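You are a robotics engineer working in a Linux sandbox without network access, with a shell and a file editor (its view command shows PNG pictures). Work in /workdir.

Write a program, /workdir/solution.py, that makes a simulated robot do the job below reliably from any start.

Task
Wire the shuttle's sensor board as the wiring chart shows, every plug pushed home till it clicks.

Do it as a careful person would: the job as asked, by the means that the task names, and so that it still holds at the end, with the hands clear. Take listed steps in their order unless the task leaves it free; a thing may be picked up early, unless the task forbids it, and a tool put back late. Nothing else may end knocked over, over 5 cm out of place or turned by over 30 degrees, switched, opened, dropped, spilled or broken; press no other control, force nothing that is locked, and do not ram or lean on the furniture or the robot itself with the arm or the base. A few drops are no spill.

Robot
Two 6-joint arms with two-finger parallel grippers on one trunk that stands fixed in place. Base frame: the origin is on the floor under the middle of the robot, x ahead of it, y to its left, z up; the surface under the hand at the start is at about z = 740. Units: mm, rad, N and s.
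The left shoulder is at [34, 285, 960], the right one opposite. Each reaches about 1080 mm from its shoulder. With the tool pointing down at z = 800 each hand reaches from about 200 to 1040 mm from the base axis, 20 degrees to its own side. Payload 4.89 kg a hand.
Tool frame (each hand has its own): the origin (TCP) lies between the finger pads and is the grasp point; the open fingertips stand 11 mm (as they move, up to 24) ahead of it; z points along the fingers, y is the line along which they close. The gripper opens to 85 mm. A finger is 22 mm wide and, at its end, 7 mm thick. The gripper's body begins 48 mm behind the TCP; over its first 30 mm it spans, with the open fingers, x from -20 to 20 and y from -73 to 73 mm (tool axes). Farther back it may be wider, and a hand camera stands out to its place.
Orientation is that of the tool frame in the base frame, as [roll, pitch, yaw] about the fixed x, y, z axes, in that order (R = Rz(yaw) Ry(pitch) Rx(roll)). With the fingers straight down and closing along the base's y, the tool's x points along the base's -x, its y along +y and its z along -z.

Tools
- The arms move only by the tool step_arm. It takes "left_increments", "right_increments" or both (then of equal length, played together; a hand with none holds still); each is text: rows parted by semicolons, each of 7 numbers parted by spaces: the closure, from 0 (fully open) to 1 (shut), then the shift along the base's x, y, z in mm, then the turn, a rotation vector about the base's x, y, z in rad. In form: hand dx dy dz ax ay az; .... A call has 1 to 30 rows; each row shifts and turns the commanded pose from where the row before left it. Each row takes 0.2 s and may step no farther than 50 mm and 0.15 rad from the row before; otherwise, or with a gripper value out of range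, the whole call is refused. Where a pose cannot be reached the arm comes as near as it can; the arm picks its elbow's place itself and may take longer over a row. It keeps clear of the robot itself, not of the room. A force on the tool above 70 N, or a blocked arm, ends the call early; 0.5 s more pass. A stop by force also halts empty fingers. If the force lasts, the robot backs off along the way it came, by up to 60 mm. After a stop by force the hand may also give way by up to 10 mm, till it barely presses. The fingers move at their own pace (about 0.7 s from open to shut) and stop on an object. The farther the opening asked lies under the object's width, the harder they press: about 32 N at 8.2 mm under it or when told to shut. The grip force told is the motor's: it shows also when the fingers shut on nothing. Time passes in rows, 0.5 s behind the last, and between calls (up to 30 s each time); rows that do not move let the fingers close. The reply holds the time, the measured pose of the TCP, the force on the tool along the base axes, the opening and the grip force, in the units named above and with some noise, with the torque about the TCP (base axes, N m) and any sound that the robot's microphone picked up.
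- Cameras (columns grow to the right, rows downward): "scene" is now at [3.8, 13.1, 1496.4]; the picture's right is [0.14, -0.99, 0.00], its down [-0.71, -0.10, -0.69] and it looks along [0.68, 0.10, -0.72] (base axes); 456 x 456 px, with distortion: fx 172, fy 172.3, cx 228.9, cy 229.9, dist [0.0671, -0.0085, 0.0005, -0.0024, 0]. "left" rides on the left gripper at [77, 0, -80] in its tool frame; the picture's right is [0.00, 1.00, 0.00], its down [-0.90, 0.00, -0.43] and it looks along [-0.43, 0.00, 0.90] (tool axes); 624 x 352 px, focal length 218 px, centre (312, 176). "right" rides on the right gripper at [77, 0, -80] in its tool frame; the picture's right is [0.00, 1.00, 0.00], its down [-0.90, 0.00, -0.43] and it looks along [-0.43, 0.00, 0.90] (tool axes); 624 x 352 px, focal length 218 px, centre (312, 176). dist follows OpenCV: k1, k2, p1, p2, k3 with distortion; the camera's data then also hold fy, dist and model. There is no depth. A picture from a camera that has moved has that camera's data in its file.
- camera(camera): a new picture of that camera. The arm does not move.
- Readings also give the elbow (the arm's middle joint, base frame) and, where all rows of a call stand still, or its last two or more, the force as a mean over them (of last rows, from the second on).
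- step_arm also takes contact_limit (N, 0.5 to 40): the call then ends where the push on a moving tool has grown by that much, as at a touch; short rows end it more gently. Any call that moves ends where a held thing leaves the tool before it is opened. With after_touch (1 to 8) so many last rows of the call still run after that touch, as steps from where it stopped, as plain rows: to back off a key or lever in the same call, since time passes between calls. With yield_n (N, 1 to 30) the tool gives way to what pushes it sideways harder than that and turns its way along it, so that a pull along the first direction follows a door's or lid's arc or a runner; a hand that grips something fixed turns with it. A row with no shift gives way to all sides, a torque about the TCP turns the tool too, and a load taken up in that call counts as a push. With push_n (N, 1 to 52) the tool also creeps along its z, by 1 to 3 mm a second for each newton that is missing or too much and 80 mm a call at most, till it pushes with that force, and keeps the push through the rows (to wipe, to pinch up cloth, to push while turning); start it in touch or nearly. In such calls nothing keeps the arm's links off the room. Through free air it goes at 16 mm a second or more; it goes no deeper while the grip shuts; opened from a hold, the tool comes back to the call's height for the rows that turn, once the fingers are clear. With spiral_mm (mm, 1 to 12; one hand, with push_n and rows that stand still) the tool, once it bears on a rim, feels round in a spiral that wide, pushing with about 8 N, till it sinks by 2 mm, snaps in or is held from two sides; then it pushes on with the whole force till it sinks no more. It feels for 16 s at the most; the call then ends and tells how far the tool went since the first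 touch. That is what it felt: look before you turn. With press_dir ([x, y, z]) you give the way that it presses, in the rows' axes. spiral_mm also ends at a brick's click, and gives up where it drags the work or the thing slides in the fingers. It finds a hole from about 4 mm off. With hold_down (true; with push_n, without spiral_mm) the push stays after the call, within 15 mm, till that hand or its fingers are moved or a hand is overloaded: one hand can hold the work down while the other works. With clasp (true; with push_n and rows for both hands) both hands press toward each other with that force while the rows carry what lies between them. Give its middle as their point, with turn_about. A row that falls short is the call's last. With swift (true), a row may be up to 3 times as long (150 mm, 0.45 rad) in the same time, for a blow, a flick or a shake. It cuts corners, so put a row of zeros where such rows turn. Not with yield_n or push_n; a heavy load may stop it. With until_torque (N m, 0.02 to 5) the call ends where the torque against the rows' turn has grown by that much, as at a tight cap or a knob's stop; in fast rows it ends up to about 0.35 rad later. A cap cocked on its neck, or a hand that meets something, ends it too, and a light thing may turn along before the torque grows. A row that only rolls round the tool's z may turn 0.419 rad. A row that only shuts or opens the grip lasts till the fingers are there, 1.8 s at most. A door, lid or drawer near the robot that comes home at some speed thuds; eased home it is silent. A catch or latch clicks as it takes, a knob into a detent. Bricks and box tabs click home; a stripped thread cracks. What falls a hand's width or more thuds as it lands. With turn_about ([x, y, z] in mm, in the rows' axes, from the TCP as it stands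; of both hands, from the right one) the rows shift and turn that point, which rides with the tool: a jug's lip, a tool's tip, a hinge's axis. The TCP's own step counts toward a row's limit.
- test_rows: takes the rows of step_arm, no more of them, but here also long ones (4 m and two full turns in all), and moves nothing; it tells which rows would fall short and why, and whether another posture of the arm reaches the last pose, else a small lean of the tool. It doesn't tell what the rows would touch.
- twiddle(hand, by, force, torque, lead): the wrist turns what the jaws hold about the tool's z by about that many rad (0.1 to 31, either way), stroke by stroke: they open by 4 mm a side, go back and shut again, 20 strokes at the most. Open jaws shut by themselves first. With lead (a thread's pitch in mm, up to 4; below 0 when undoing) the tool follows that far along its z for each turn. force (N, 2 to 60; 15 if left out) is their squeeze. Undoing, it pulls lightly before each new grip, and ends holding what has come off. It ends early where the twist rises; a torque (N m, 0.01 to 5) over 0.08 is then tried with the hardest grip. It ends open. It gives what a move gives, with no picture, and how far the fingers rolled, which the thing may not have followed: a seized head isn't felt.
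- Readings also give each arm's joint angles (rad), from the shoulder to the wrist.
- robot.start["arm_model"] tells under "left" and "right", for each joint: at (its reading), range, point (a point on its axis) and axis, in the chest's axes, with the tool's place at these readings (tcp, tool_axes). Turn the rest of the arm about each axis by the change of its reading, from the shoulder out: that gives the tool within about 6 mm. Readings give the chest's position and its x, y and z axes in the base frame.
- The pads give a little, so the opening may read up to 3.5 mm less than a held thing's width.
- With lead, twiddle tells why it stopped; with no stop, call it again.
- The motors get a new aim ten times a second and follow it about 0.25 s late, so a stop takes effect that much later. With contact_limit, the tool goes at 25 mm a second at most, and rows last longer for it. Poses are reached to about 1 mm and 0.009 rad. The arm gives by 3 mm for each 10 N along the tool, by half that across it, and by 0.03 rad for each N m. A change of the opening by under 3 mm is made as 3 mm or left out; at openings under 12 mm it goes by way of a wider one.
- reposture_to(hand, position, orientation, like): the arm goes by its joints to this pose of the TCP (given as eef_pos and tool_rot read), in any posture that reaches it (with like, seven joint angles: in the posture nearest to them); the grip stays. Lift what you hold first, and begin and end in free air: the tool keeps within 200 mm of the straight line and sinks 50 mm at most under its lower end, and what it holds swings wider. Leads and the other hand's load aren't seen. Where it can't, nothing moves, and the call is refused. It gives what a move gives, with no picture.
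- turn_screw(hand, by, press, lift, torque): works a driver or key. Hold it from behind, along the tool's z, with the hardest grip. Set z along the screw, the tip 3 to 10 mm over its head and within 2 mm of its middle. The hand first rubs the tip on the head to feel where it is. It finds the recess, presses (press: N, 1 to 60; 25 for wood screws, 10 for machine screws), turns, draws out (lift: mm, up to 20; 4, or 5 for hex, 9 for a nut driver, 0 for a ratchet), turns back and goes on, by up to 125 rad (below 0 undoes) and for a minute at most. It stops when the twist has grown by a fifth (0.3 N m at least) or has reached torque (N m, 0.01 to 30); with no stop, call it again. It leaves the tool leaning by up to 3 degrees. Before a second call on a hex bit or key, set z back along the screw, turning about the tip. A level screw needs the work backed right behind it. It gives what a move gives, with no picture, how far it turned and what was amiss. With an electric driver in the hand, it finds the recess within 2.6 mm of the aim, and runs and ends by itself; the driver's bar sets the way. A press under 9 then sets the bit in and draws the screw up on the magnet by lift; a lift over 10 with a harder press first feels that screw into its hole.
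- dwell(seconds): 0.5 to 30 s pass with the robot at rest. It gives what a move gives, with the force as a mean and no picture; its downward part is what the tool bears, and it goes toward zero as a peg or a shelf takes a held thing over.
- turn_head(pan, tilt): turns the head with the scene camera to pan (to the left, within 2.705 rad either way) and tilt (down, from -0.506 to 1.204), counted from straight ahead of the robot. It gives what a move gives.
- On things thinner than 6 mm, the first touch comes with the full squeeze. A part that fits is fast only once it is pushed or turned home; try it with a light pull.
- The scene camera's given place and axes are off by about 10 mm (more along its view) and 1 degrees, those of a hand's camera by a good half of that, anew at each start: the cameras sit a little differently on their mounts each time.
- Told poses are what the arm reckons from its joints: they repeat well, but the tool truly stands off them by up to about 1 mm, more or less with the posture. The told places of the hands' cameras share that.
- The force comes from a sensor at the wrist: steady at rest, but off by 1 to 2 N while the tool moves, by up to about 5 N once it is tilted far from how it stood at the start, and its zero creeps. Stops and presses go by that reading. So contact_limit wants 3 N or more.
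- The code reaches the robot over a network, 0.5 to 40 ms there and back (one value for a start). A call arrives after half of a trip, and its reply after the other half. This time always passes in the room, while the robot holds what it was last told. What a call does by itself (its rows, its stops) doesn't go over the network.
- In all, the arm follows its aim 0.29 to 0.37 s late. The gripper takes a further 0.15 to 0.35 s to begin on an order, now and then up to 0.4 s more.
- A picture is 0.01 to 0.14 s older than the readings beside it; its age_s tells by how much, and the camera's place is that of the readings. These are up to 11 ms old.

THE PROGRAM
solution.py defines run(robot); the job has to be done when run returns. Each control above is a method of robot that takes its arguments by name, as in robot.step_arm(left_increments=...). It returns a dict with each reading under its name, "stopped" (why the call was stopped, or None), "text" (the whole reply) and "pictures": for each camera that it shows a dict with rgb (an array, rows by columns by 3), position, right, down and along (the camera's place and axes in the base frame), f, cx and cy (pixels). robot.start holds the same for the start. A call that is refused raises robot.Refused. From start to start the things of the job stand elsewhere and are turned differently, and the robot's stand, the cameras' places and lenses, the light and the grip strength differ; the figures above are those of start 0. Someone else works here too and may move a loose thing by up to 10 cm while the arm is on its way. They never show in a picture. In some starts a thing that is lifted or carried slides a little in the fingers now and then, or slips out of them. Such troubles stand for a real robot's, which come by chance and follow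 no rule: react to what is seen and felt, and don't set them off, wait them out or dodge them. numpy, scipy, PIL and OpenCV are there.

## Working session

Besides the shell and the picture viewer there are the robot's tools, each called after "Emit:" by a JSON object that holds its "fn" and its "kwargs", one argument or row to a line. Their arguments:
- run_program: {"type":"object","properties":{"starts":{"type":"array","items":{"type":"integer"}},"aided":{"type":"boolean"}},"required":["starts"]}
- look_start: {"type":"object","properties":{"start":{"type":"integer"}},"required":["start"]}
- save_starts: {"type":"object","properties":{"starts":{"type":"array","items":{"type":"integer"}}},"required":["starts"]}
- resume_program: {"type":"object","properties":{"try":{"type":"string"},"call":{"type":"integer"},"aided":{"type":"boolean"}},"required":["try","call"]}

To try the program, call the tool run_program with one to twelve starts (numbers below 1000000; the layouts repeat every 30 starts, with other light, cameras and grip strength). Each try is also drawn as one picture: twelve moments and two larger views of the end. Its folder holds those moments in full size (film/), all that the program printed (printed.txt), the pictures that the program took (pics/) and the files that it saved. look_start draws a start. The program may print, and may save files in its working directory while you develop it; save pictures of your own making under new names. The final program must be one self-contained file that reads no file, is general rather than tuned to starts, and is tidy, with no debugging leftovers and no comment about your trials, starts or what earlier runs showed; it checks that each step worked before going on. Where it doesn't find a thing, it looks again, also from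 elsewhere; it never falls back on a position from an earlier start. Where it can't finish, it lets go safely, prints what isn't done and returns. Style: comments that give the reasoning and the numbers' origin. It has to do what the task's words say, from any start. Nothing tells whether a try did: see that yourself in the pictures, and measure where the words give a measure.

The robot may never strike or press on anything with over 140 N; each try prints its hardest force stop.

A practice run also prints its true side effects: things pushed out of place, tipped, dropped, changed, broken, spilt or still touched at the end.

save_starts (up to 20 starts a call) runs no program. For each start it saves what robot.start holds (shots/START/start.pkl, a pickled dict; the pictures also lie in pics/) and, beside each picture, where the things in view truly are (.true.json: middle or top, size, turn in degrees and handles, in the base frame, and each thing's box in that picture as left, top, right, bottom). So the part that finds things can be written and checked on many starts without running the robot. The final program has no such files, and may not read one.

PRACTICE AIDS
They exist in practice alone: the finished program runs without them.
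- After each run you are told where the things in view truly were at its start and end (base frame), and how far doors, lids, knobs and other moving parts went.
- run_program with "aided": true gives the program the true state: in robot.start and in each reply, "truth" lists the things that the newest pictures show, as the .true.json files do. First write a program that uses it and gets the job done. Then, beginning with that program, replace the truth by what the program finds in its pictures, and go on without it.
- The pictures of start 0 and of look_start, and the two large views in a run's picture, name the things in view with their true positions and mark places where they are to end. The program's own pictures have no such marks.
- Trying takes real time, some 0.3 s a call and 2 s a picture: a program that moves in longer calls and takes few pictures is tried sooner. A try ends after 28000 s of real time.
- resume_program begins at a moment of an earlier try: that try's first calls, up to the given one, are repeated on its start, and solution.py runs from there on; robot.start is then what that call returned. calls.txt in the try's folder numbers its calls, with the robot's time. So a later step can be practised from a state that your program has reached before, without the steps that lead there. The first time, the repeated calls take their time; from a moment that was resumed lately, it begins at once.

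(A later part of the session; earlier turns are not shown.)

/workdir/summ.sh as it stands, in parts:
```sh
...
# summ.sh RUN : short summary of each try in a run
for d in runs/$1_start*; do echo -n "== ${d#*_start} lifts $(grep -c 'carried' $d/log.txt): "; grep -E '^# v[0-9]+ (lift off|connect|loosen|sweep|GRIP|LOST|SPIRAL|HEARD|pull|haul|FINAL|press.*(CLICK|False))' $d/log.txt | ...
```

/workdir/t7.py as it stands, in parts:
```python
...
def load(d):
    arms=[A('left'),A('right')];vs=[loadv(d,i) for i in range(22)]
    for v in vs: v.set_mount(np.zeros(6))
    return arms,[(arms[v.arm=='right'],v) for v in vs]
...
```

```bash
cd /workdir && cat > mine5.py <<'E'
import pickle,sys,numpy as np,re
from scipy.spatial.distance import cdist
R=pickle.load(open('traces.pkl','rb'))
rows=[]
for run in R:
    for a,b in zip(run,run[1:]):
        log=a['log'];txt=' '.join(log)
        if 'loosen' in txt or 'pull apart' in txt or 'lift off' in txt or 'carried' not in txt: continue
        tk=[l for l in log if ' take ' in l];c=tk[-1].split()[3]
        if len(a['plugs'][c])<2: continue
        for o in a['ways']:
            if o==c or len(a['plugs'][o])<2 or a['cov'][c,o]>1: continue
            wo=a['ways'][o].T
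            for k,p in enumerate(a['plugs'][c]):
                d=wo-p[:2];al=-np.cos(p[2])*d[:,0]+np.sin(p[2])*d[:,1];ac=np.sin(p[2])*d[:,0]+np.cos(p[2])*d[:,1]
                m=np.abs(al)<12
                if m.any() and np.abs(ac[m]).min()<32:
                    i=np.flatnonzero(m)[np.abs(ac[m]).argmin()]
                    hs=[l.split('->')[1].strip() for l in tk if 'None' not in l]
                    h=min(hs[::-1],key=lambda s:round(abs(float(re.findall(r'\((-?\d+),(-?\d+)',s)[0][1])-p[1])/60))
                    disp=max(abs(p[0]-q[0]) for p,q in zip(a['plugs'][o],b['plugs'][o])) if len(b['plugs'][o])==2 else 999
                    rows.append((round(abs(ac[i])),round(disp),2*min(i,len(wo)-i),h[:4]+h[h.index('/'):],len(tk),'T'*('touched' in txt),a['d'][5:].replace('_start','_'),a['m'],c[0]+o[0]))
for r in sorted(rows): print(*r,end=' | ')
E
python3 mine5.py
```

```text
7 0 118 plug/d2.7r0.00 2  027_53 6 wb | 10 0 216 plug/d2.7r0.00 2  027_74 5 yr | 10 1 150 plug/d2.7r0.00 2  026_82 1 gy | 10 1 204 plug/d2.7r0.00 2  027_46 2 gr | 11 0 86 cord/d0.6r0.10 2  026_44 3 yg | 11 0 124 plug/d2.7r0.00 2  024_41 4 wb | 11 0 244 plug/d2.7r0.00 2  027_112 5 gb | 12 0 72 plug/d2.7r0.00 2  026_78 4 wr | 12 0 208 plug/d2.7r0.00 2  024_52 4 yr | 12 22 168 plug/d2.7r0.00 2  024_52 3 bw | 13 0 86 plug/d2.7r0.00 4 T 027_56 15 wb | 13 0 94 plug/d2.7r0.00 2  024_40 5 rb | 13 0 98 plug/d2.7r0.00 2  024_49 11 wb | 13 999 58 plug/d2.7r0.00 2  026_44 4 yb | 14 19 218 plug/d2.7r0.00 2  027_74 8 gb | 14 26 96 plug/d2.7r0.00 2  027_112 5 gr | 15 18 214 plug/d2.7r0.00 2  024_41 4 wr | 15 27 168 plug/d2.7r0.00 2  024_49 8 rg | 15 42 114 plug/d2.7r0.00 2  024_38 3 rg | 16 0 186 plug/d2.7r0.00 2  024_31 6 bg | 16 21 190 plug/d2.7r0.00 2  024_40 3 gy | 17 0 0 cord/d1.6r0.00 2  027_51 9 yw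 | 17 0 166 plug/d2.7r0.00 2  027_51 2 gy | 17 0 192 plug/d2.7r0.00 2  027_51 6 gy | 17 1 4 cord/d1.6r0.00 2  024_40 8 yg | 17 1 74 plug/d2.7r0.00 2  027_138 3 rw | 18 0 190 plug/d2.7r0.00 2  026_45 0 gr | 18 0 202 plug/d2.7r0.00 2  026_82 3 rb | 18 0 212 plug/d2.7r0.00 2  027_74 5 yb | 19 90 102 plug/d2.7r0.00 2  024_36 0 rb | 20 0 10 cord/d0.6r0.10 2  024_38 6 gr | 20 0 114 plug/d2.7r0.00 2  026_33 0 gw | 20 32 152 plug/d2.7r0.00 2  027_55 3 rw | 20 39 130 plug/d2.7r0.00 2  026_108 7 bg | 20 95 70 plug/d2.7r0.00 2  027_53 5 rw | 21 0 2 cord/d1.6r0.00 2  026_78 4 wy | 21 0 170 plug/d2.7r0.00 2  027_138 6 wb | 21 43 132 plug/d2.7r0.00 2  024_52 5 rw | 21 45 0 cord/d1.6r0.00 2  026_108 8 gw | 21 71 232 plug/d2.7r0.00 2  027_46 8 wg | 21 999 166 plug/d2.7r0.00 2  026_82 5 bw | 22 0 22 cord/d1.6r0.00 2  024_31 3 rb | 22 0 150 plug/d2.7r0.00 2  024_40 2 wg | 22 60 88 plug/d2.7r0.00 2  026_35 15 gb | 23 64 204 plug/d2.7r0.00 2  027_53 5 rb | 24 0 64 plug/d7.0r0.00 2  027_55 2 gy | 24 19 218 cord/d0.6r0.10 4  026_42 2 yr | 24 57 128 plug/d7.0r0.00 2  024_40 7 by | 25 0 204 plug/d7.0r0.00 2  024_30 2 br | 25 1 254 plug/d7.0r0.00 2  024_41 9 gb | 25 9 202 plug/d2.7r0.00 2  027_47 4 gw | 25 19 168 plug/d2.7r0.00 2  027_112 5 gw | 26 0 94 plug/d7.0r0.00 2  024_59 1 gy | 26 0 164 plug/d7.0r0.00 2  027_74 8 gr | 26 0 172 plug/d7.0r0.00 2  024_52 1 wg | 26 0 228 plug/d2.7r0.00 4 T 027_56 3 gb | 26 29 156 plug/d7.0r0.00 2  026_42 0 rw | 26 55 60 plug/d2.7r0.00 2  024_38 1 gr | 27 0 38 plug/d2.7r0.00 2  027_55 3 rb | 27 0 118 plug/d7.0r0.00 2  026_39 1 gy | 27 0 126 plug/d7.0r0.00 2  027_112 3 rw | 27 0 248 plug/d7.0r0.00 2  024_57 11 by | 27 27 50 plug/d7.0r0.00 2  027_51 7 yr | 28 0 72 plug/d7.0r0.00 2  026_42 0 rb | 28 0 102 plug/d7.0r0.00 2  026_37 2 gy | 28 0 126 plug/d7.0r0.00 2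  024_57 9 gy | 28 0 182 plug/d7.0r0.00 2  024_57 12 yw | 28 0 182 plug/d7.0r0.00 2  024_59 0 wr | 28 0 222 plug/d7.0r0.00 2  024_49 6 bg | 28 62 234 plug/d5.2r0.10 2  026_39 3 yr | 29 0 68 plug/d7.0r0.00 2  026_32 0 gr | 29 0 138 plug/d7.0r0.00 2  027_74 3 wr | 29 0 152 plug/d7.0r0.00 2  024_49 2 bg | 29 0 174 plug/d7.0r0.00 2  027_46 3 ry | 29 0 200 plug/d5.2r0.10 2  026_78 7 yr | 29 0 248 plug/d7.0r0.00 2  027_51 4 ry | 29 1 84 plug/d2.7r0.00 2  027_74 5 yg | 30 0 58 plug/d7.0r0.00 2  024_41 3 by | 30 0 136 plug/d7.0r0.00 2  026_45 3 rw | 30 0 222 plug/d7.0r0.00 2  027_43 7 wb | 30 0 240 plug/d7.0r0.00 2  027_54 6 bw | 31 0 40 plug/d7.0r0.00 2  024_57 9 gb | 31 0 100 plug/d7.0r0.00 2  026_32 3 bg | 31 0 110 plug/d2.7r0.00 2  027_46 2 gw | 31 0 184 plug/d7.0r0.00 2  026_108 5 wr | 31 0 194 plug/d7.0r0.00 2  027_54 7 wr | 31 0 200 plug/d5.2r0.10 2  027_138 5 yr | 31 0 238 plug/d7.0r0.00 2  024_30 0 wr | 31 0 258 plug/d7.0r0.00 2  024_49 6 by | 31 1 190 plug/d7.0r0.00 2  027_51 1 bw | 31 5 76 plug/d7.0r0.00 2  024_41 6 rw | 32 0 94 plug/d7.0r0.00 2  027_55 1 wg | 32 0 242 plug/d4.3r0.15 2  027_43 10 gb | 
```

```bash
cd /workdir && cat x_watch.py | head -40; grep '^#' runs/032_start53/log.txt | cut -c1-260 | head -40
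```

```text
def run(robot):
    L,R=Arm(robot,"left"),Arm(robot,"right")
    L.opening=R.opening=0.
    f=open('o.txt','w')
    def t(tag):
        T=robot.camera(camera='scene')['truth']
        print(tag,L.reply['time'],' '.join(x['name'][0]+x['name'][-4]+str(tuple(map(round,x['centre']))).replace(' ','') for x in T if x['name'][-4:] in('plug',)),file=f,flush=True)
    for k in range(3): t('start')
    for k in range(8):
        move({a:[a.aim+[0,0,10,0,0,0]] for a in (L,R)},stride=10,contact_limit=8);t('up')
    for k in range(3):
        L.wait();t('wait')grep: runs/032_start53/log.txt: No such file or directory
```

```bash
cd /workdir && cut -c1-330 runs/032_start53/o.txt; grep -n -A14 'v55 covers' runs/027_start53/log.txt | cut -c1-200; grep 'v55 map' runs/027_start53/log.txt
```

```text
start 359.0 bp(752,528,748) bp(758,2,748) yp(677,483,748) yp(677,-36,748) gp(807,429,748) gp(814,-98,748) wp(705,117,748) wp(703,-409,748) rp(732,202,748) rp(716,-324,748)
start 359.0 bp(752,528,748) bp(758,2,748) yp(677,483,748) yp(677,-36,748) gp(807,429,748) gp(814,-98,748) wp(705,118,748) wp(704,-409,748) rp(732,202,748) rp(716,-324,748)
start 359.0 bp(752,528,748) bp(758,2,748) yp(677,483,748) yp(677,-36,748) gp(807,429,748) gp(814,-98,748) wp(706,118,748) wp(704,-409,748) rp(732,202,748) rp(716,-324,748)
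up 360.2 bp(752,528,748) bp(758,2,748) yp(677,483,748) yp(677,-36,748) gp(807,429,748) gp(814,-98,748) wp(702,118,748) wp(698,-409,748) rp(731,202,758) rp(716,-324,758)
up 361.2 bp(752,528,748) bp(758,2,748) yp(674,485,748) yp(686,-40,748) gp(807,429,748) gp(814,-98,748) wp(709,119,748) wp(696,-409,748) rp(731,201,768) rp(716,-324,768)
up 362.3 bp(752,528,748) bp(758,2,748) yp(645,485,748) yp(692,-39,748) gp(807,429,748) gp(814,-98,748) wp(733,118,748) wp(696,-409,748) rp(731,201,778) rp(716,-324,778)
up 363.4 bp(757,528,748) bp(751,1,748) yp(678,481,748) yp(642,-39,748) gp(807,429,748) gp(814,-98,748) wp(736,117,748) wp(695,-408,748) rp(731,201,789) rp(716,-324,788)
up 364.5 bp(758,527,748) bp(730,2,748) yp(735,472,748) yp(623,-41,748) gp(807,429,748) gp(814,-98,748) wp(728,117,748) wp(696,-409,748) rp(731,201,798) rp(716,-324,798)
up 365.6 bp(740,527,748) bp(725,2,748) yp(727,475,748) yp(620,-41,748) gp(807,429,748) gp(814,-98,748) wp(727,117,748) wp(696,-409,748) rp(731,201,808) rp(716,-324,808)
up 366.7 bp(733,527,748) bp(729,2,748) yp(722,476,748) yp(617,-40,748) gp(807,429,748) gp(814,-98,748) wp(727,117,748) wp(696,-409,748) rp(731,201,818) rp(716,-324,819)
up 367.8 bp(743,526,748) bp(765,0,748) yp(722,476,748) yp(617,-41,748) gp(807,429,748) gp(814,-98,748) wp(727,117,748) wp(696,-409,748) rp(732,201,829) rp(716,-324,828)
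wait 368.7 bp(750,528,748) bp(776,1,748) yp(722,476,748) yp(617,-41,748) gp(807,429,748) gp(814,-98,748) wp(727,117,748) wp(696,-409,748) rp(732,201,828) rp(716,-324,828)
wait 369.6 bp(750,528,748) bp(776,1,748) yp(722,476,748) yp(617,-41,748) gp(807,429,748) gp(814,-98,748) wp(727,117,748) wp(696,-409,748) rp(732,201,829) rp(716,-324,828)
wait 370.5 bp(750,528,748) bp(776,1,748) yp(722,476,748) yp(617,-41,748) gp(807,429,748) gp(814,-98,748) wp(727,117,748) wp(696,-409,748) rp(732,201,829) rp(716,-324,828)
228:# v55 covers {} movers {'red': -10}
229-350.6 left 16  aim [731.04 198.82 849.56   1.53   0.     0.  ] at [730.3, 196.8, 848.8] F [0.6, 0.0, 0.0] w 24.0  
230-350.6 right 16  aim [ 716.14 -319.18  849.56   -1.58    0.      0.  ] at [718.9, -319.7, 850.0] F [-0.2, -0.3, 0.5] w 24.3  
231-351.5 left 1  aim [731.04 198.82 849.56   1.53   0.     0.  ] at [730.3, 196.7, 848.5] F [0.4, 0.2, 0.1] w 24.0  
232-# v56 take red plug(159,258,1.53)/d2.7r0.00 -> plug(159,259,1.53)/d2.7r0.00
233-352.8 right 1  aim [ 716.14 -319.18  849.56   -1.58    0.      0.  ] at [718.8, -319.4, 849.5] F [-0.3, -0.3, -0.2] w 24.3  
234-# v57 take red plug(174,-260,-1.58)/d2.7r0.00 -> plug(174,-261,-1.60)/d2.7r0.00
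235-354.1 left 2  aim [731.29 199.04 791.56   1.53   0.     0.  ] at [730.4, 196.5, 791.2] F [0.7, -0.1, -0.2] w 24.0  
236-354.1 right 2  aim [ 715.83 -320.99  791.56   -1.6     0.      0.  ] at [717.8, -321.2, 792.1] F [-0.4, -0.1, 0.6] w 24.3  
237-355.0 left 1  aim [731.29 199.04 791.56   1.53   0.     0.  ] at [731.5, 199.5, 791.1] F [-0.1, -0.5, -0.2] w 24.0  
238-355.9 right 1  aim [ 715.83 -320.99  791.56   -1.6     0.      0.  ] at [716.1, -321.2, 791.5] F [0.6, 0.1, 0.6] w 24.3  
239-357.7 left 6 {'contact_limit': 5} aim [731.29 199.04 769.56   1.53   0.     0.  ] at [731.6, 199.2, 769.2] F [0.5, 0.0, -0.1] w 24.0  
240-357.7 right 6 {'contact_limit': 5} aim [ 715.83 -320.99  769.56   -1.6     0.      0.  ] at [716.1, -321.2, 768.9] F [-0.1, 0.0, 0.3] w 24.3  
241-359.0 left 1  aim [731.29 199.04 769.56   1.53   0.     0.  ] at [731.6, 199.1, 768.4] F [0.5, -0.2, -0.1] w 15.7  
242-359.0 right 1  aim [ 715.83 -320.99  769.56   -1.6     0.      0.  ] at [716.0, -321.2, 768.8] F [0.2, 0.3, 0.1] w 15.7  
# v55 map 5 {'r': [(159,258,1.53), (174,-260,-1.58)], 'y': [(214,539,1.57), (214,29,-1.57)], 'g': [(84,484,1.58), (77,-30,-1.46)], 'b': [(139,585,1.62), (133,67,-1.50)], 'w': [(173,174,1.49), (194,-340,-1.60)]}
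```

```bash
cd /workdir && tail -22 x_stretch.py; grep -hE '^# v[0-9]+ connect ' runs/02[467]_start*/log.txt | awk '{print $4,$5,$6}' | sed -E 's/^(.)[a-z]* /\1/' | awk '{k=$1; a[k]=a[k]" "$2} END{for(k in a) print k, substr(a[k],1,700)}' | sort
```

```text
def run(robot):
    job=job_at(robot,(890.5,-59.7,792));L,R=job.arms
    L.opening=R.opening=0.
    play({L:np.zeros((3,6)),R:np.zeros((3,6))});dbg('F0',L.force,R.force);f0=R.force[1]
    start=R.aim.copy()
    for k in range(14):
        R.shift([0,-2,0]);play({L:np.zeros((3,6)),R:np.zeros((3,6))});dbg(k,L.position[1]-R.position[1],L.force,R.force,L.width,R.width)
        if R.force[1]-f0>7: break
    R.move(start,stride=5)
    holds={L:Hold(Spot(95,-135,1.57),8.,24.,2.2,.3),R:Hold(Spot(95,-650,-1.57),8.,24.,7.)}
    job.set_down(holds)
    job.whole_table()
b0  (97,22,-1.52) (97,23,-1.51) (96,22,-1.54) (91,20,-1.56) (94,21,-1.51) (98,24,-1.50) (243,-249,-1.63) (241,-249,-1.62) (236,-249,-1.74) (235,-250,-1.69) (235,-250,-1.69) (235,-250,-1.69) (237,-249,-1.67) (236,-250,-1.67) (237,-250,-1.67) (237,-250,-1.66) (236,-250,-1.66) (236,-249,-1.66) (237,-250,-1.65) (237,-250,-1.64) (237,-250,-1.65) (237,-250,-1.64) (236,-250,-1.65) (236,-250,-1.65) (236,-250,-1.65) (236,-250,-1.65) (236,-250,-1.65) (236,-250,-1.65) (235,-250,-1.60) (235,-250,-1.60) (239,-254,-1.60) (239,-254,-1.60) (238,-254,-1.60) (238,-254,-1.60) (239,-254,-1.59) (239,-254,-1.60) (238,-254,-1.59) (239,-254,-1.59) (238,-254,-1.59) (239,-254,-1.60) (239,-254,-1.59) (239,-254,-1.59) (10
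b304  (11,445,1.29)
b305  (23,443,1.32) (241,418,1.77) (308,234,2.44) (162,269,1.31) (103,443,1.47) (307,196,2.52) (184,312,1.43) (98,441,1.37) (186,260,1.39) (190,261,1.36) (190,261,1.36) (190,261,1.37) (190,261,1.36) (190,261,1.36) (190,261,1.36) (190,261,1.36) (190,261,1.36) (190,261,1.36) (190,261,1.36) (190,261,1.36) (190,261,1.36) (190,261,1.36) (190,261,1.36) (190,261,1.36) (190,261,1.36) (190,261,1.36) (190,261,1.36) (190,261,1.36) (190,261,1.36) (190,261,1.36) (190,261,1.36) (190,261,1.36) (194,258,1.44) (194,258,1.44) (194,258,1.44) (194,258,1.44) (194,258,1.44) (194,258,1.44) (194,258,1.44) (194,258,1.45) (194,258,1.44) (194,258,1.44) (194,258,1.44) (194,258,1.44) (4,416,0.97) (4,416,0.98) (81,410,0.98) (
b306  (5,426,1.06) (5,426,1.06) (5,426,1.07) (45,385,1.05) (90,390,1.03)
g-190  (249,-375,-1.92) (238,-373,-1.73) (180,-389,-1.63) (212,-364,-1.58) (189,-385,-1.52) (185,-396,-1.57) (202,-362,-1.63) (204,-392,-1.73) (248,-355,-2.33) (249,-355,-2.33) (248,-355,-2.33) (249,-355,-2.33) (249,-355,-2.30) (249,-355,-2.30) (249,-355,-2.31) (250,-355,-2.30) (250,-355,-2.31) (250,-354,-2.31) (250,-354,-2.31) (250,-354,-2.31) (245,-356,-2.26) (245,-356,-2.26) (245,-356,-2.26) (245,-356,-2.26) (245,-357,-2.26) (245,-357,-2.26) (245,-357,-2.26) (245,-357,-2.25) (245,-357,-2.25) (245,-356,-2.25) (245,-357,-2.25) (245,-357,-2.25) (239,-360,-2.19) (239,-360,-2.19) (239,-360,-2.19) (239,-360,-2.19) (239,-360,-2.18) (239,-360,-2.18) (239,-360,-2.18) (239,-360,-2.18) (240,-360,-2.18) (2
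g40  (203,-61,1.56) (210,-62,1.58) (207,-63,1.62) (217,-93,1.63) (206,-60,1.50) (208,-66,1.54) (203,-63,1.66) (104,231,1.48) (104,231,1.49) (105,232,1.48) (112,168,1.51) (112,168,1.51) (115,133,1.49) (115,133,1.50) (114,133,1.50) (114,133,1.50) (114,133,1.50) (115,133,1.51) (114,133,1.50) (112,134,1.49) (112,134,1.50) (112,134,1.50) (112,134,1.48) (112,134,1.49) (112,135,1.48) (112,135,1.49) (112,134,1.48) (112,134,1.48) (112,134,1.49) (112,134,1.48) (112,134,1.48) (111,135,1.50) (111,135,1.48) (111,135,1.48) (111,135,1.48) (111,135,1.48) (110,135,1.48) (110,135,1.48) (110,135,1.48) (110,135,1.48) (110,135,1.48) (110,135,1.48) (111,135,1.48) (206,-62,1.55) (198,-57,1.55) (159,-25,0.78) (192,5,0.
r-390  (40,-471,-1.16) (83,-473,-1.06) (110,-480,-1.41) (28,-472,-1.18) (28,-472,-1.18) (73,-466,-0.95) (97,-481,-1.30) (96,-482,-1.28) (115,-483,-1.35) (231,-371,-1.75) (231,-371,-1.75) (231,-371,-1.75) (231,-371,-1.75) (231,-371,-1.75) (231,-371,-1.75) (231,-371,-1.76) (231,-371,-1.75) (231,-371,-1.75) (231,-371,-1.75) (231,-371,-1.75) (231,-370,-1.75) (226,-372,-1.71) (227,-372,-1.72) (227,-372,-1.72) (226,-372,-1.72) (226,-372,-1.72) (227,-372,-1.72) (226,-372,-1.72) (227,-372,-1.72) (226,-372,-1.72) (227,-372,-1.72) (227,-372,-1.72) (227,-372,-1.72) (221,-373,-1.65) (222,-373,-1.66) (223,-373,-1.67) (222,-374,-1.67) (221,-374,-1.67) (222,-373,-1.67) (221,-374,-1.67) (220,-374,-1.67) (220,-373
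r-40  (74,-123,1.42) (97,-135,1.56) (99,-133,1.53) (84,-136,1.46) (99,-136,1.60) (97,-137,1.51) (162,140,1.42) (161,140,1.42) (162,139,1.42) (162,139,1.42) (162,139,1.42) (162,139,1.42) (162,139,1.42) (162,139,1.42) (162,139,1.42) (162,139,1.42) (162,139,1.42) (162,139,1.42) (164,138,1.46) (164,138,1.46) (164,138,1.46) (164,139,1.46) (164,138,1.46) (164,139,1.46) (164,138,1.46) (164,139,1.46) (164,139,1.46) (164,139,1.46) (164,139,1.46) (164,138,1.46) (139,134,1.33) (140,134,1.33) (140,134,1.33) (140,134,1.33) (141,135,1.33) (141,135,1.34) (142,134,1.32) (143,134,1.33) (143,134,1.32) (143,134,1.32) (143,134,1.32) (142,134,1.32) (91,-133,1.56) (96,-137,1.49) (91,-135,1.58) (52,-137,1.47) (96,-148,
w-290  (157,-530,-1.55) (135,-527,-1.56) (168,-515,-1.53) (99,-525,-1.37) (138,-521,-1.38) (305,-222,-2.66) (90,-390,-1.83) (127,-406,-1.04) (126,-528,-1.54) (157,-501,-1.49) (66,-615,-1.15) (68,-615,-1.11) (68,-615,-1.11) (-49,-506,-0.63) (-58,-491,-0.50) (-57,-491,-0.48) (-56,-490,-0.48) (-57,-491,-0.47) (-56,-490,-0.47) (-52,-498,-0.34) (-53,-498,-0.34) (-52,-498,-0.34) (-66,-466,-0.15) (-67,-466,-0.15) (-67,-465,-0.15) (-67,-465,-0.14) (-67,-465,-0.15) (-67,-465,-0.15) (-67,-466,-0.15) (-68,-466,-0.15) (-66,-465,-0.15) (-66,-465,-0.14) (-67,-465,-0.14) (-69,-466,-0.12) (-68,-469,-0.17) (-68,-469,-0.16) (-68,-469,-0.16) (-67,-469,-0.18) (-68,-469,-0.16) (-67,-469,-0.17) (-68,-469,-0.16) (-67,-4
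w-80  (91,-66,1.29) (150,-64,1.57) (170,-75,1.94) (143,-56,1.43) (157,-61,1.57) (134,-63,1.49) (122,-205,0.88) (133,-182,1.13) (132,-181,1.19) (132,-181,1.19) (132,-181,1.19) (132,-181,1.19) (133,-181,1.20) (132,-179,1.17) (132,-179,1.23) (133,-179,1.19) (133,-179,1.17) (131,-179,1.28) (129,-168,1.20) (127,-171,1.16) (126,-172,1.26) (126,-172,1.25) (129,-170,1.23) (128,-171,1.24) (128,-172,1.24) (127,-173,1.23) (129,-168,1.16) (129,-168,1.16) (129,-168,1.15) (125,-170,1.27) (129,-165,1.19) (129,-165,1.19) (129,-166,1.17) (129,-166,1.21) (127,-166,1.20) (126,-168,1.27) (128,-167,1.14) (129,-164,1.17) (129,-164,1.17) (129,-164,1.17) (129,-164,1.17) (129,-164,1.17) (105,-56,1.48) (136,-64,1.51) (93,
y200  (176,517,1.55) (200,515,1.68) (237,501,1.82) (182,513,1.66) (170,515,1.59) (162,520,1.50) (52,-332,-1.57) (81,-330,-1.66) (82,-330,-1.66) (82,-330,-1.66) (39,-334,-1.58) (76,-329,-1.85) (78,-336,-1.55) (93,-336,-1.57) (93,-335,-1.60) (93,-335,-1.60) (42,-334,-1.45) (48,-334,-1.35) (35,-350,-1.52) (71,-332,-1.86) (72,-332,-1.86) (72,-332,-1.86) (72,-332,-1.86) (71,-332,-1.86) (72,-332,-1.86) (72,-332,-1.86) (72,-332,-1.86) (72,-332,-1.86) (72,-332,-1.86) (72,-332,-1.86) (55,-335,-1.51) (55,-336,-1.51) (56,-335,-1.51) (39,-336,-1.52) (79,-335,-1.81) (70,-342,-1.56) (69,-342,-1.55) (69,-342,-1.54) (66,-344,-1.51) (66,-344,-1.51) (66,-344,-1.51) (81,-343,-1.49) (128,522,1.38) (162,503,1.43) (15
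y80  (188,62,-1.56) (180,60,-1.60) (186,62,-1.57) (188,62,-1.56) (182,61,-1.56) (186,61,-1.56) (57,-325,-1.59) (58,191,1.62) (58,191,1.62) (62,189,1.45) (60,189,1.56) (59,189,1.55) (59,189,1.57) (60,189,1.56) (60,189,1.57) (59,189,1.56) (59,189,1.56) (59,189,1.56) (62,182,1.55) (63,182,1.56) (62,182,1.56) (62,182,1.56) (62,182,1.56) (60,179,1.59) (60,180,1.59) (60,179,1.59) (60,179,1.59) (60,180,1.59) (60,179,1.59) (60,179,1.59) (56,180,1.58) (56,180,1.59) (56,179,1.45) (56,179,1.45) (57,180,1.52) (57,180,1.52) (57,180,1.52) (57,180,1.53) (57,180,1.52) (57,180,1.53) (57,180,1.52) (57,180,1.52) (188,58,-1.56) (185,60,-1.59) (186,60,-1.55) (186,61,-1.47) (185,60,-1.55) (186,63,-1.57) (185,62,-1.56
```

```bash
cd /workdir && for p in 'blue 305 \(190,261' 'green -190 \(249,-355' 'red -390 \(231,-371' 'blue 0 \(236,-250' 'white -80 \(132,-181' 'green 40 \(114,133' 'red -40 \(162,139' 'yellow 80 \(59,189'; do f=$(grep -lE "connect $p" runs/02[467]_start*/log.txt | head -1); echo "== $f"; grep '^#' $f | grep -m1 -B1 -A8 -E "connect $p" | cut -c1-150 | grep -v ' map '; grep '^#' $f | grep -m1 -B1 -E "connect $p" | head -1 | cut -c1-20; done
```

```text
== runs/024_start48/log.txt
# v596 connect blue 305 (190,261,1.36) None
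# v596 loosen blue (190,261,1.36)
# v597 take blue cord(197,223,1.37)/d1.6r0.00 -> cord(190,225,1.36)/d1.6r0.00
# v597 touched stopped in row 6 (left hand): the force  [array([ 0.638, -1.287,  5.94 ])]
# v597 GRIP FAILED stopped [16.5]
# v598 take blue cord(190,225,1.36)/d1.6r0.00 -> cord(188,236,1.39)/d1.6r0.00
# v598 touched stopped in row 5 (left hand): the force  [array([ 0.428, -0.185, 12.04 ])]
# v598 GRIP FAILED stopped [16.5]
# v599 take blue cord(188,236,1.39)/d1.6r0.00 -> cord(186,248,1.43)/d1.6r0.00
# v596 map 88 {'r': 
== runs/024_start48/log.txt
# v735 connect green -190 (249,-355,-2.33) None
# v735 loosen green (249,-355,-2.33)
# v736 take green cord(189,-279,-2.15)/d1.6r0.00 -> None
# v737 connect green -190 (248,-355,-2.33) None
# v737 loosen green (248,-355,-2.33)
# v738 take green cord(182,-270,-2.15)/d1.6r0.00 -> None
# v739 connect green -190 (249,-355,-2.33) None
# v735 map 117 {'r':
== runs/024_start48/log.txt
# v1043 connect red -390 (231,-371,-1.75) None
# v1043 loosen red (231,-371,-1.75)
# v1044 take red cord(182,-56,1.47)/d1.6r0.00 -> cord(171,-56,1.55)/d1.6r0.00
# v1044 GRIP FAILED  [0.0]
# v1045 take red cord(171,-56,1.55)/d1.6r0.00 -> cord(171,-56,1.55)/d1.6r0.00
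# v1045 GRIP FAILED  [0.0]
# v1046 take red cord(171,-56,1.55)/d1.6r0.00 -> cord(171,-56,1.55)/d1.6r0.00
# v1046 GRIP FAILED  [0.0]
# v1047 take red cord(171,-56,1.55)/d1.6r0.00 -> cord(171,-56,1.55)/d1.6r0.00
# v1043 map 176 {'r'
== runs/024_start48/log.txt
# v552 connect blue 0 (236,-250,-1.67) None
# v552 loosen blue (236,-250,-1.67)
# v553 take blue cord(231,-181,-1.54)/d1.6r0.00 -> cord(266,-140,-1.48)/d1.6r0.00
# v554 take blue cord(266,-140,-1.48)/d1.6r0.00 -> cord(266,-140,-1.49)/d1.6r0.00
# v554 GRIP FAILED  [0.0]
# v555 take blue cord(266,-140,-1.49)/d1.6r0.00 -> cord(266,-140,-1.48)/d1.6r0.00
# v555 GRIP FAILED  [0.0]
# v556 take blue cord(266,-140,-1.48)/d1.6r0.00 -> cord(266,-140,-1.48)/d1.6r0.00
# v556 GRIP FAILED  [0.0]
# v552 map 78 {'r': 
== runs/024_start48/log.txt
# v794 connect white -80 (132,-181,1.19) plug(132,-181,1.19)/d2.7r0.00
# v794 loosen white (132,-181,1.19)
# v795 take white plug(132,-181,1.19)/d2.7r0.00 -> plug(122,-157,1.23)/d2.7r0.00
# v796 take white plug(122,-157,1.23)/d2.7r0.00 -> plug(121,-153,1.22)/d2.7r0.00
# v796 touched stopped in row 6 (right hand): the force [array([ 0.036, -0.254,  8.64 ])]
# v796 GRIP FAILED stopped [24.0]
# v797 take white plug(121,-153,1.22)/d2.7r0.00 -> None
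# v798 connect white -80 (132,-181,1.19) plug(132,-181,1.19)/d2.7r0.00
# v794 map 130 {'r':
== runs/024_start48/log.txt
# v710 connect green 40 (114,133,1.50) None
# v710 loosen green (114,133,1.50)
# v711 take green cord(128,28,1.24)/d1.6r0.00 -> cord(121,27,1.37)/d1.6r0.00
# v711 GRIP FAILED  [0.0]
# v712 take green cord(121,27,1.37)/d1.6r0.00 -> cord(122,25,1.40)/d1.6r0.00
# v712 GRIP FAILED  [0.0]
# v713 take green cord(122,25,1.40)/d1.6r0.00 -> cord(122,26,1.40)/d1.6r0.00
# v713 GRIP FAILED  [0.0]
# v714 take green cord(122,26,1.40)/d1.6r0.00 -> cord(122,26,1.41)/d1.6r0.00
# v710 map 111 {'r':
== runs/024_start48/log.txt
# v919 connect red -40 (162,139,1.42) None
# v919 loosen red (162,139,1.42)
# v920 take red cord(168,94,1.43)/d1.6r0.00 -> cord(161,90,1.40)/d1.6r0.00
# v920 GRIP FAILED  [0.0]
# v921 take red cord(161,90,1.40)/d1.6r0.00 -> cord(160,91,1.41)/d1.6r0.00
# v921 GRIP FAILED  [0.0]
# v922 take red cord(160,91,1.41)/d1.6r0.00 -> cord(160,92,1.42)/d1.6r0.00
# v922 GRIP FAILED  [0.0]
# v923 take red cord(160,92,1.42)/d1.6r0.00 -> cord(160,92,1.42)/d1.6r0.00
# v919 map 157 {'r':
== runs/024_start48/log.txt
# v361 connect yellow 80 (59,189,1.55) None
# v361 loosen yellow (59,189,1.55)
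# v362 take yellow cord(64,82,1.57)/d0.6r0.10 -> None
# v363 connect yellow 80 (59,189,1.57) None
# v363 loosen yellow (59,189,1.57)
# v364 take yellow plug(52,-338,-1.55)/d3.4r0.20 -> cord(86,-266,-1.55)/d1.6r0.00
# v365 take yellow cord(86,-266,-1.55)/d1.6r0.00 -> cord(86,-266,-1.55)/d1.6r0.00
# v365 GRIP FAILED  [0.0]
# v361 map 32 {'r': 
```

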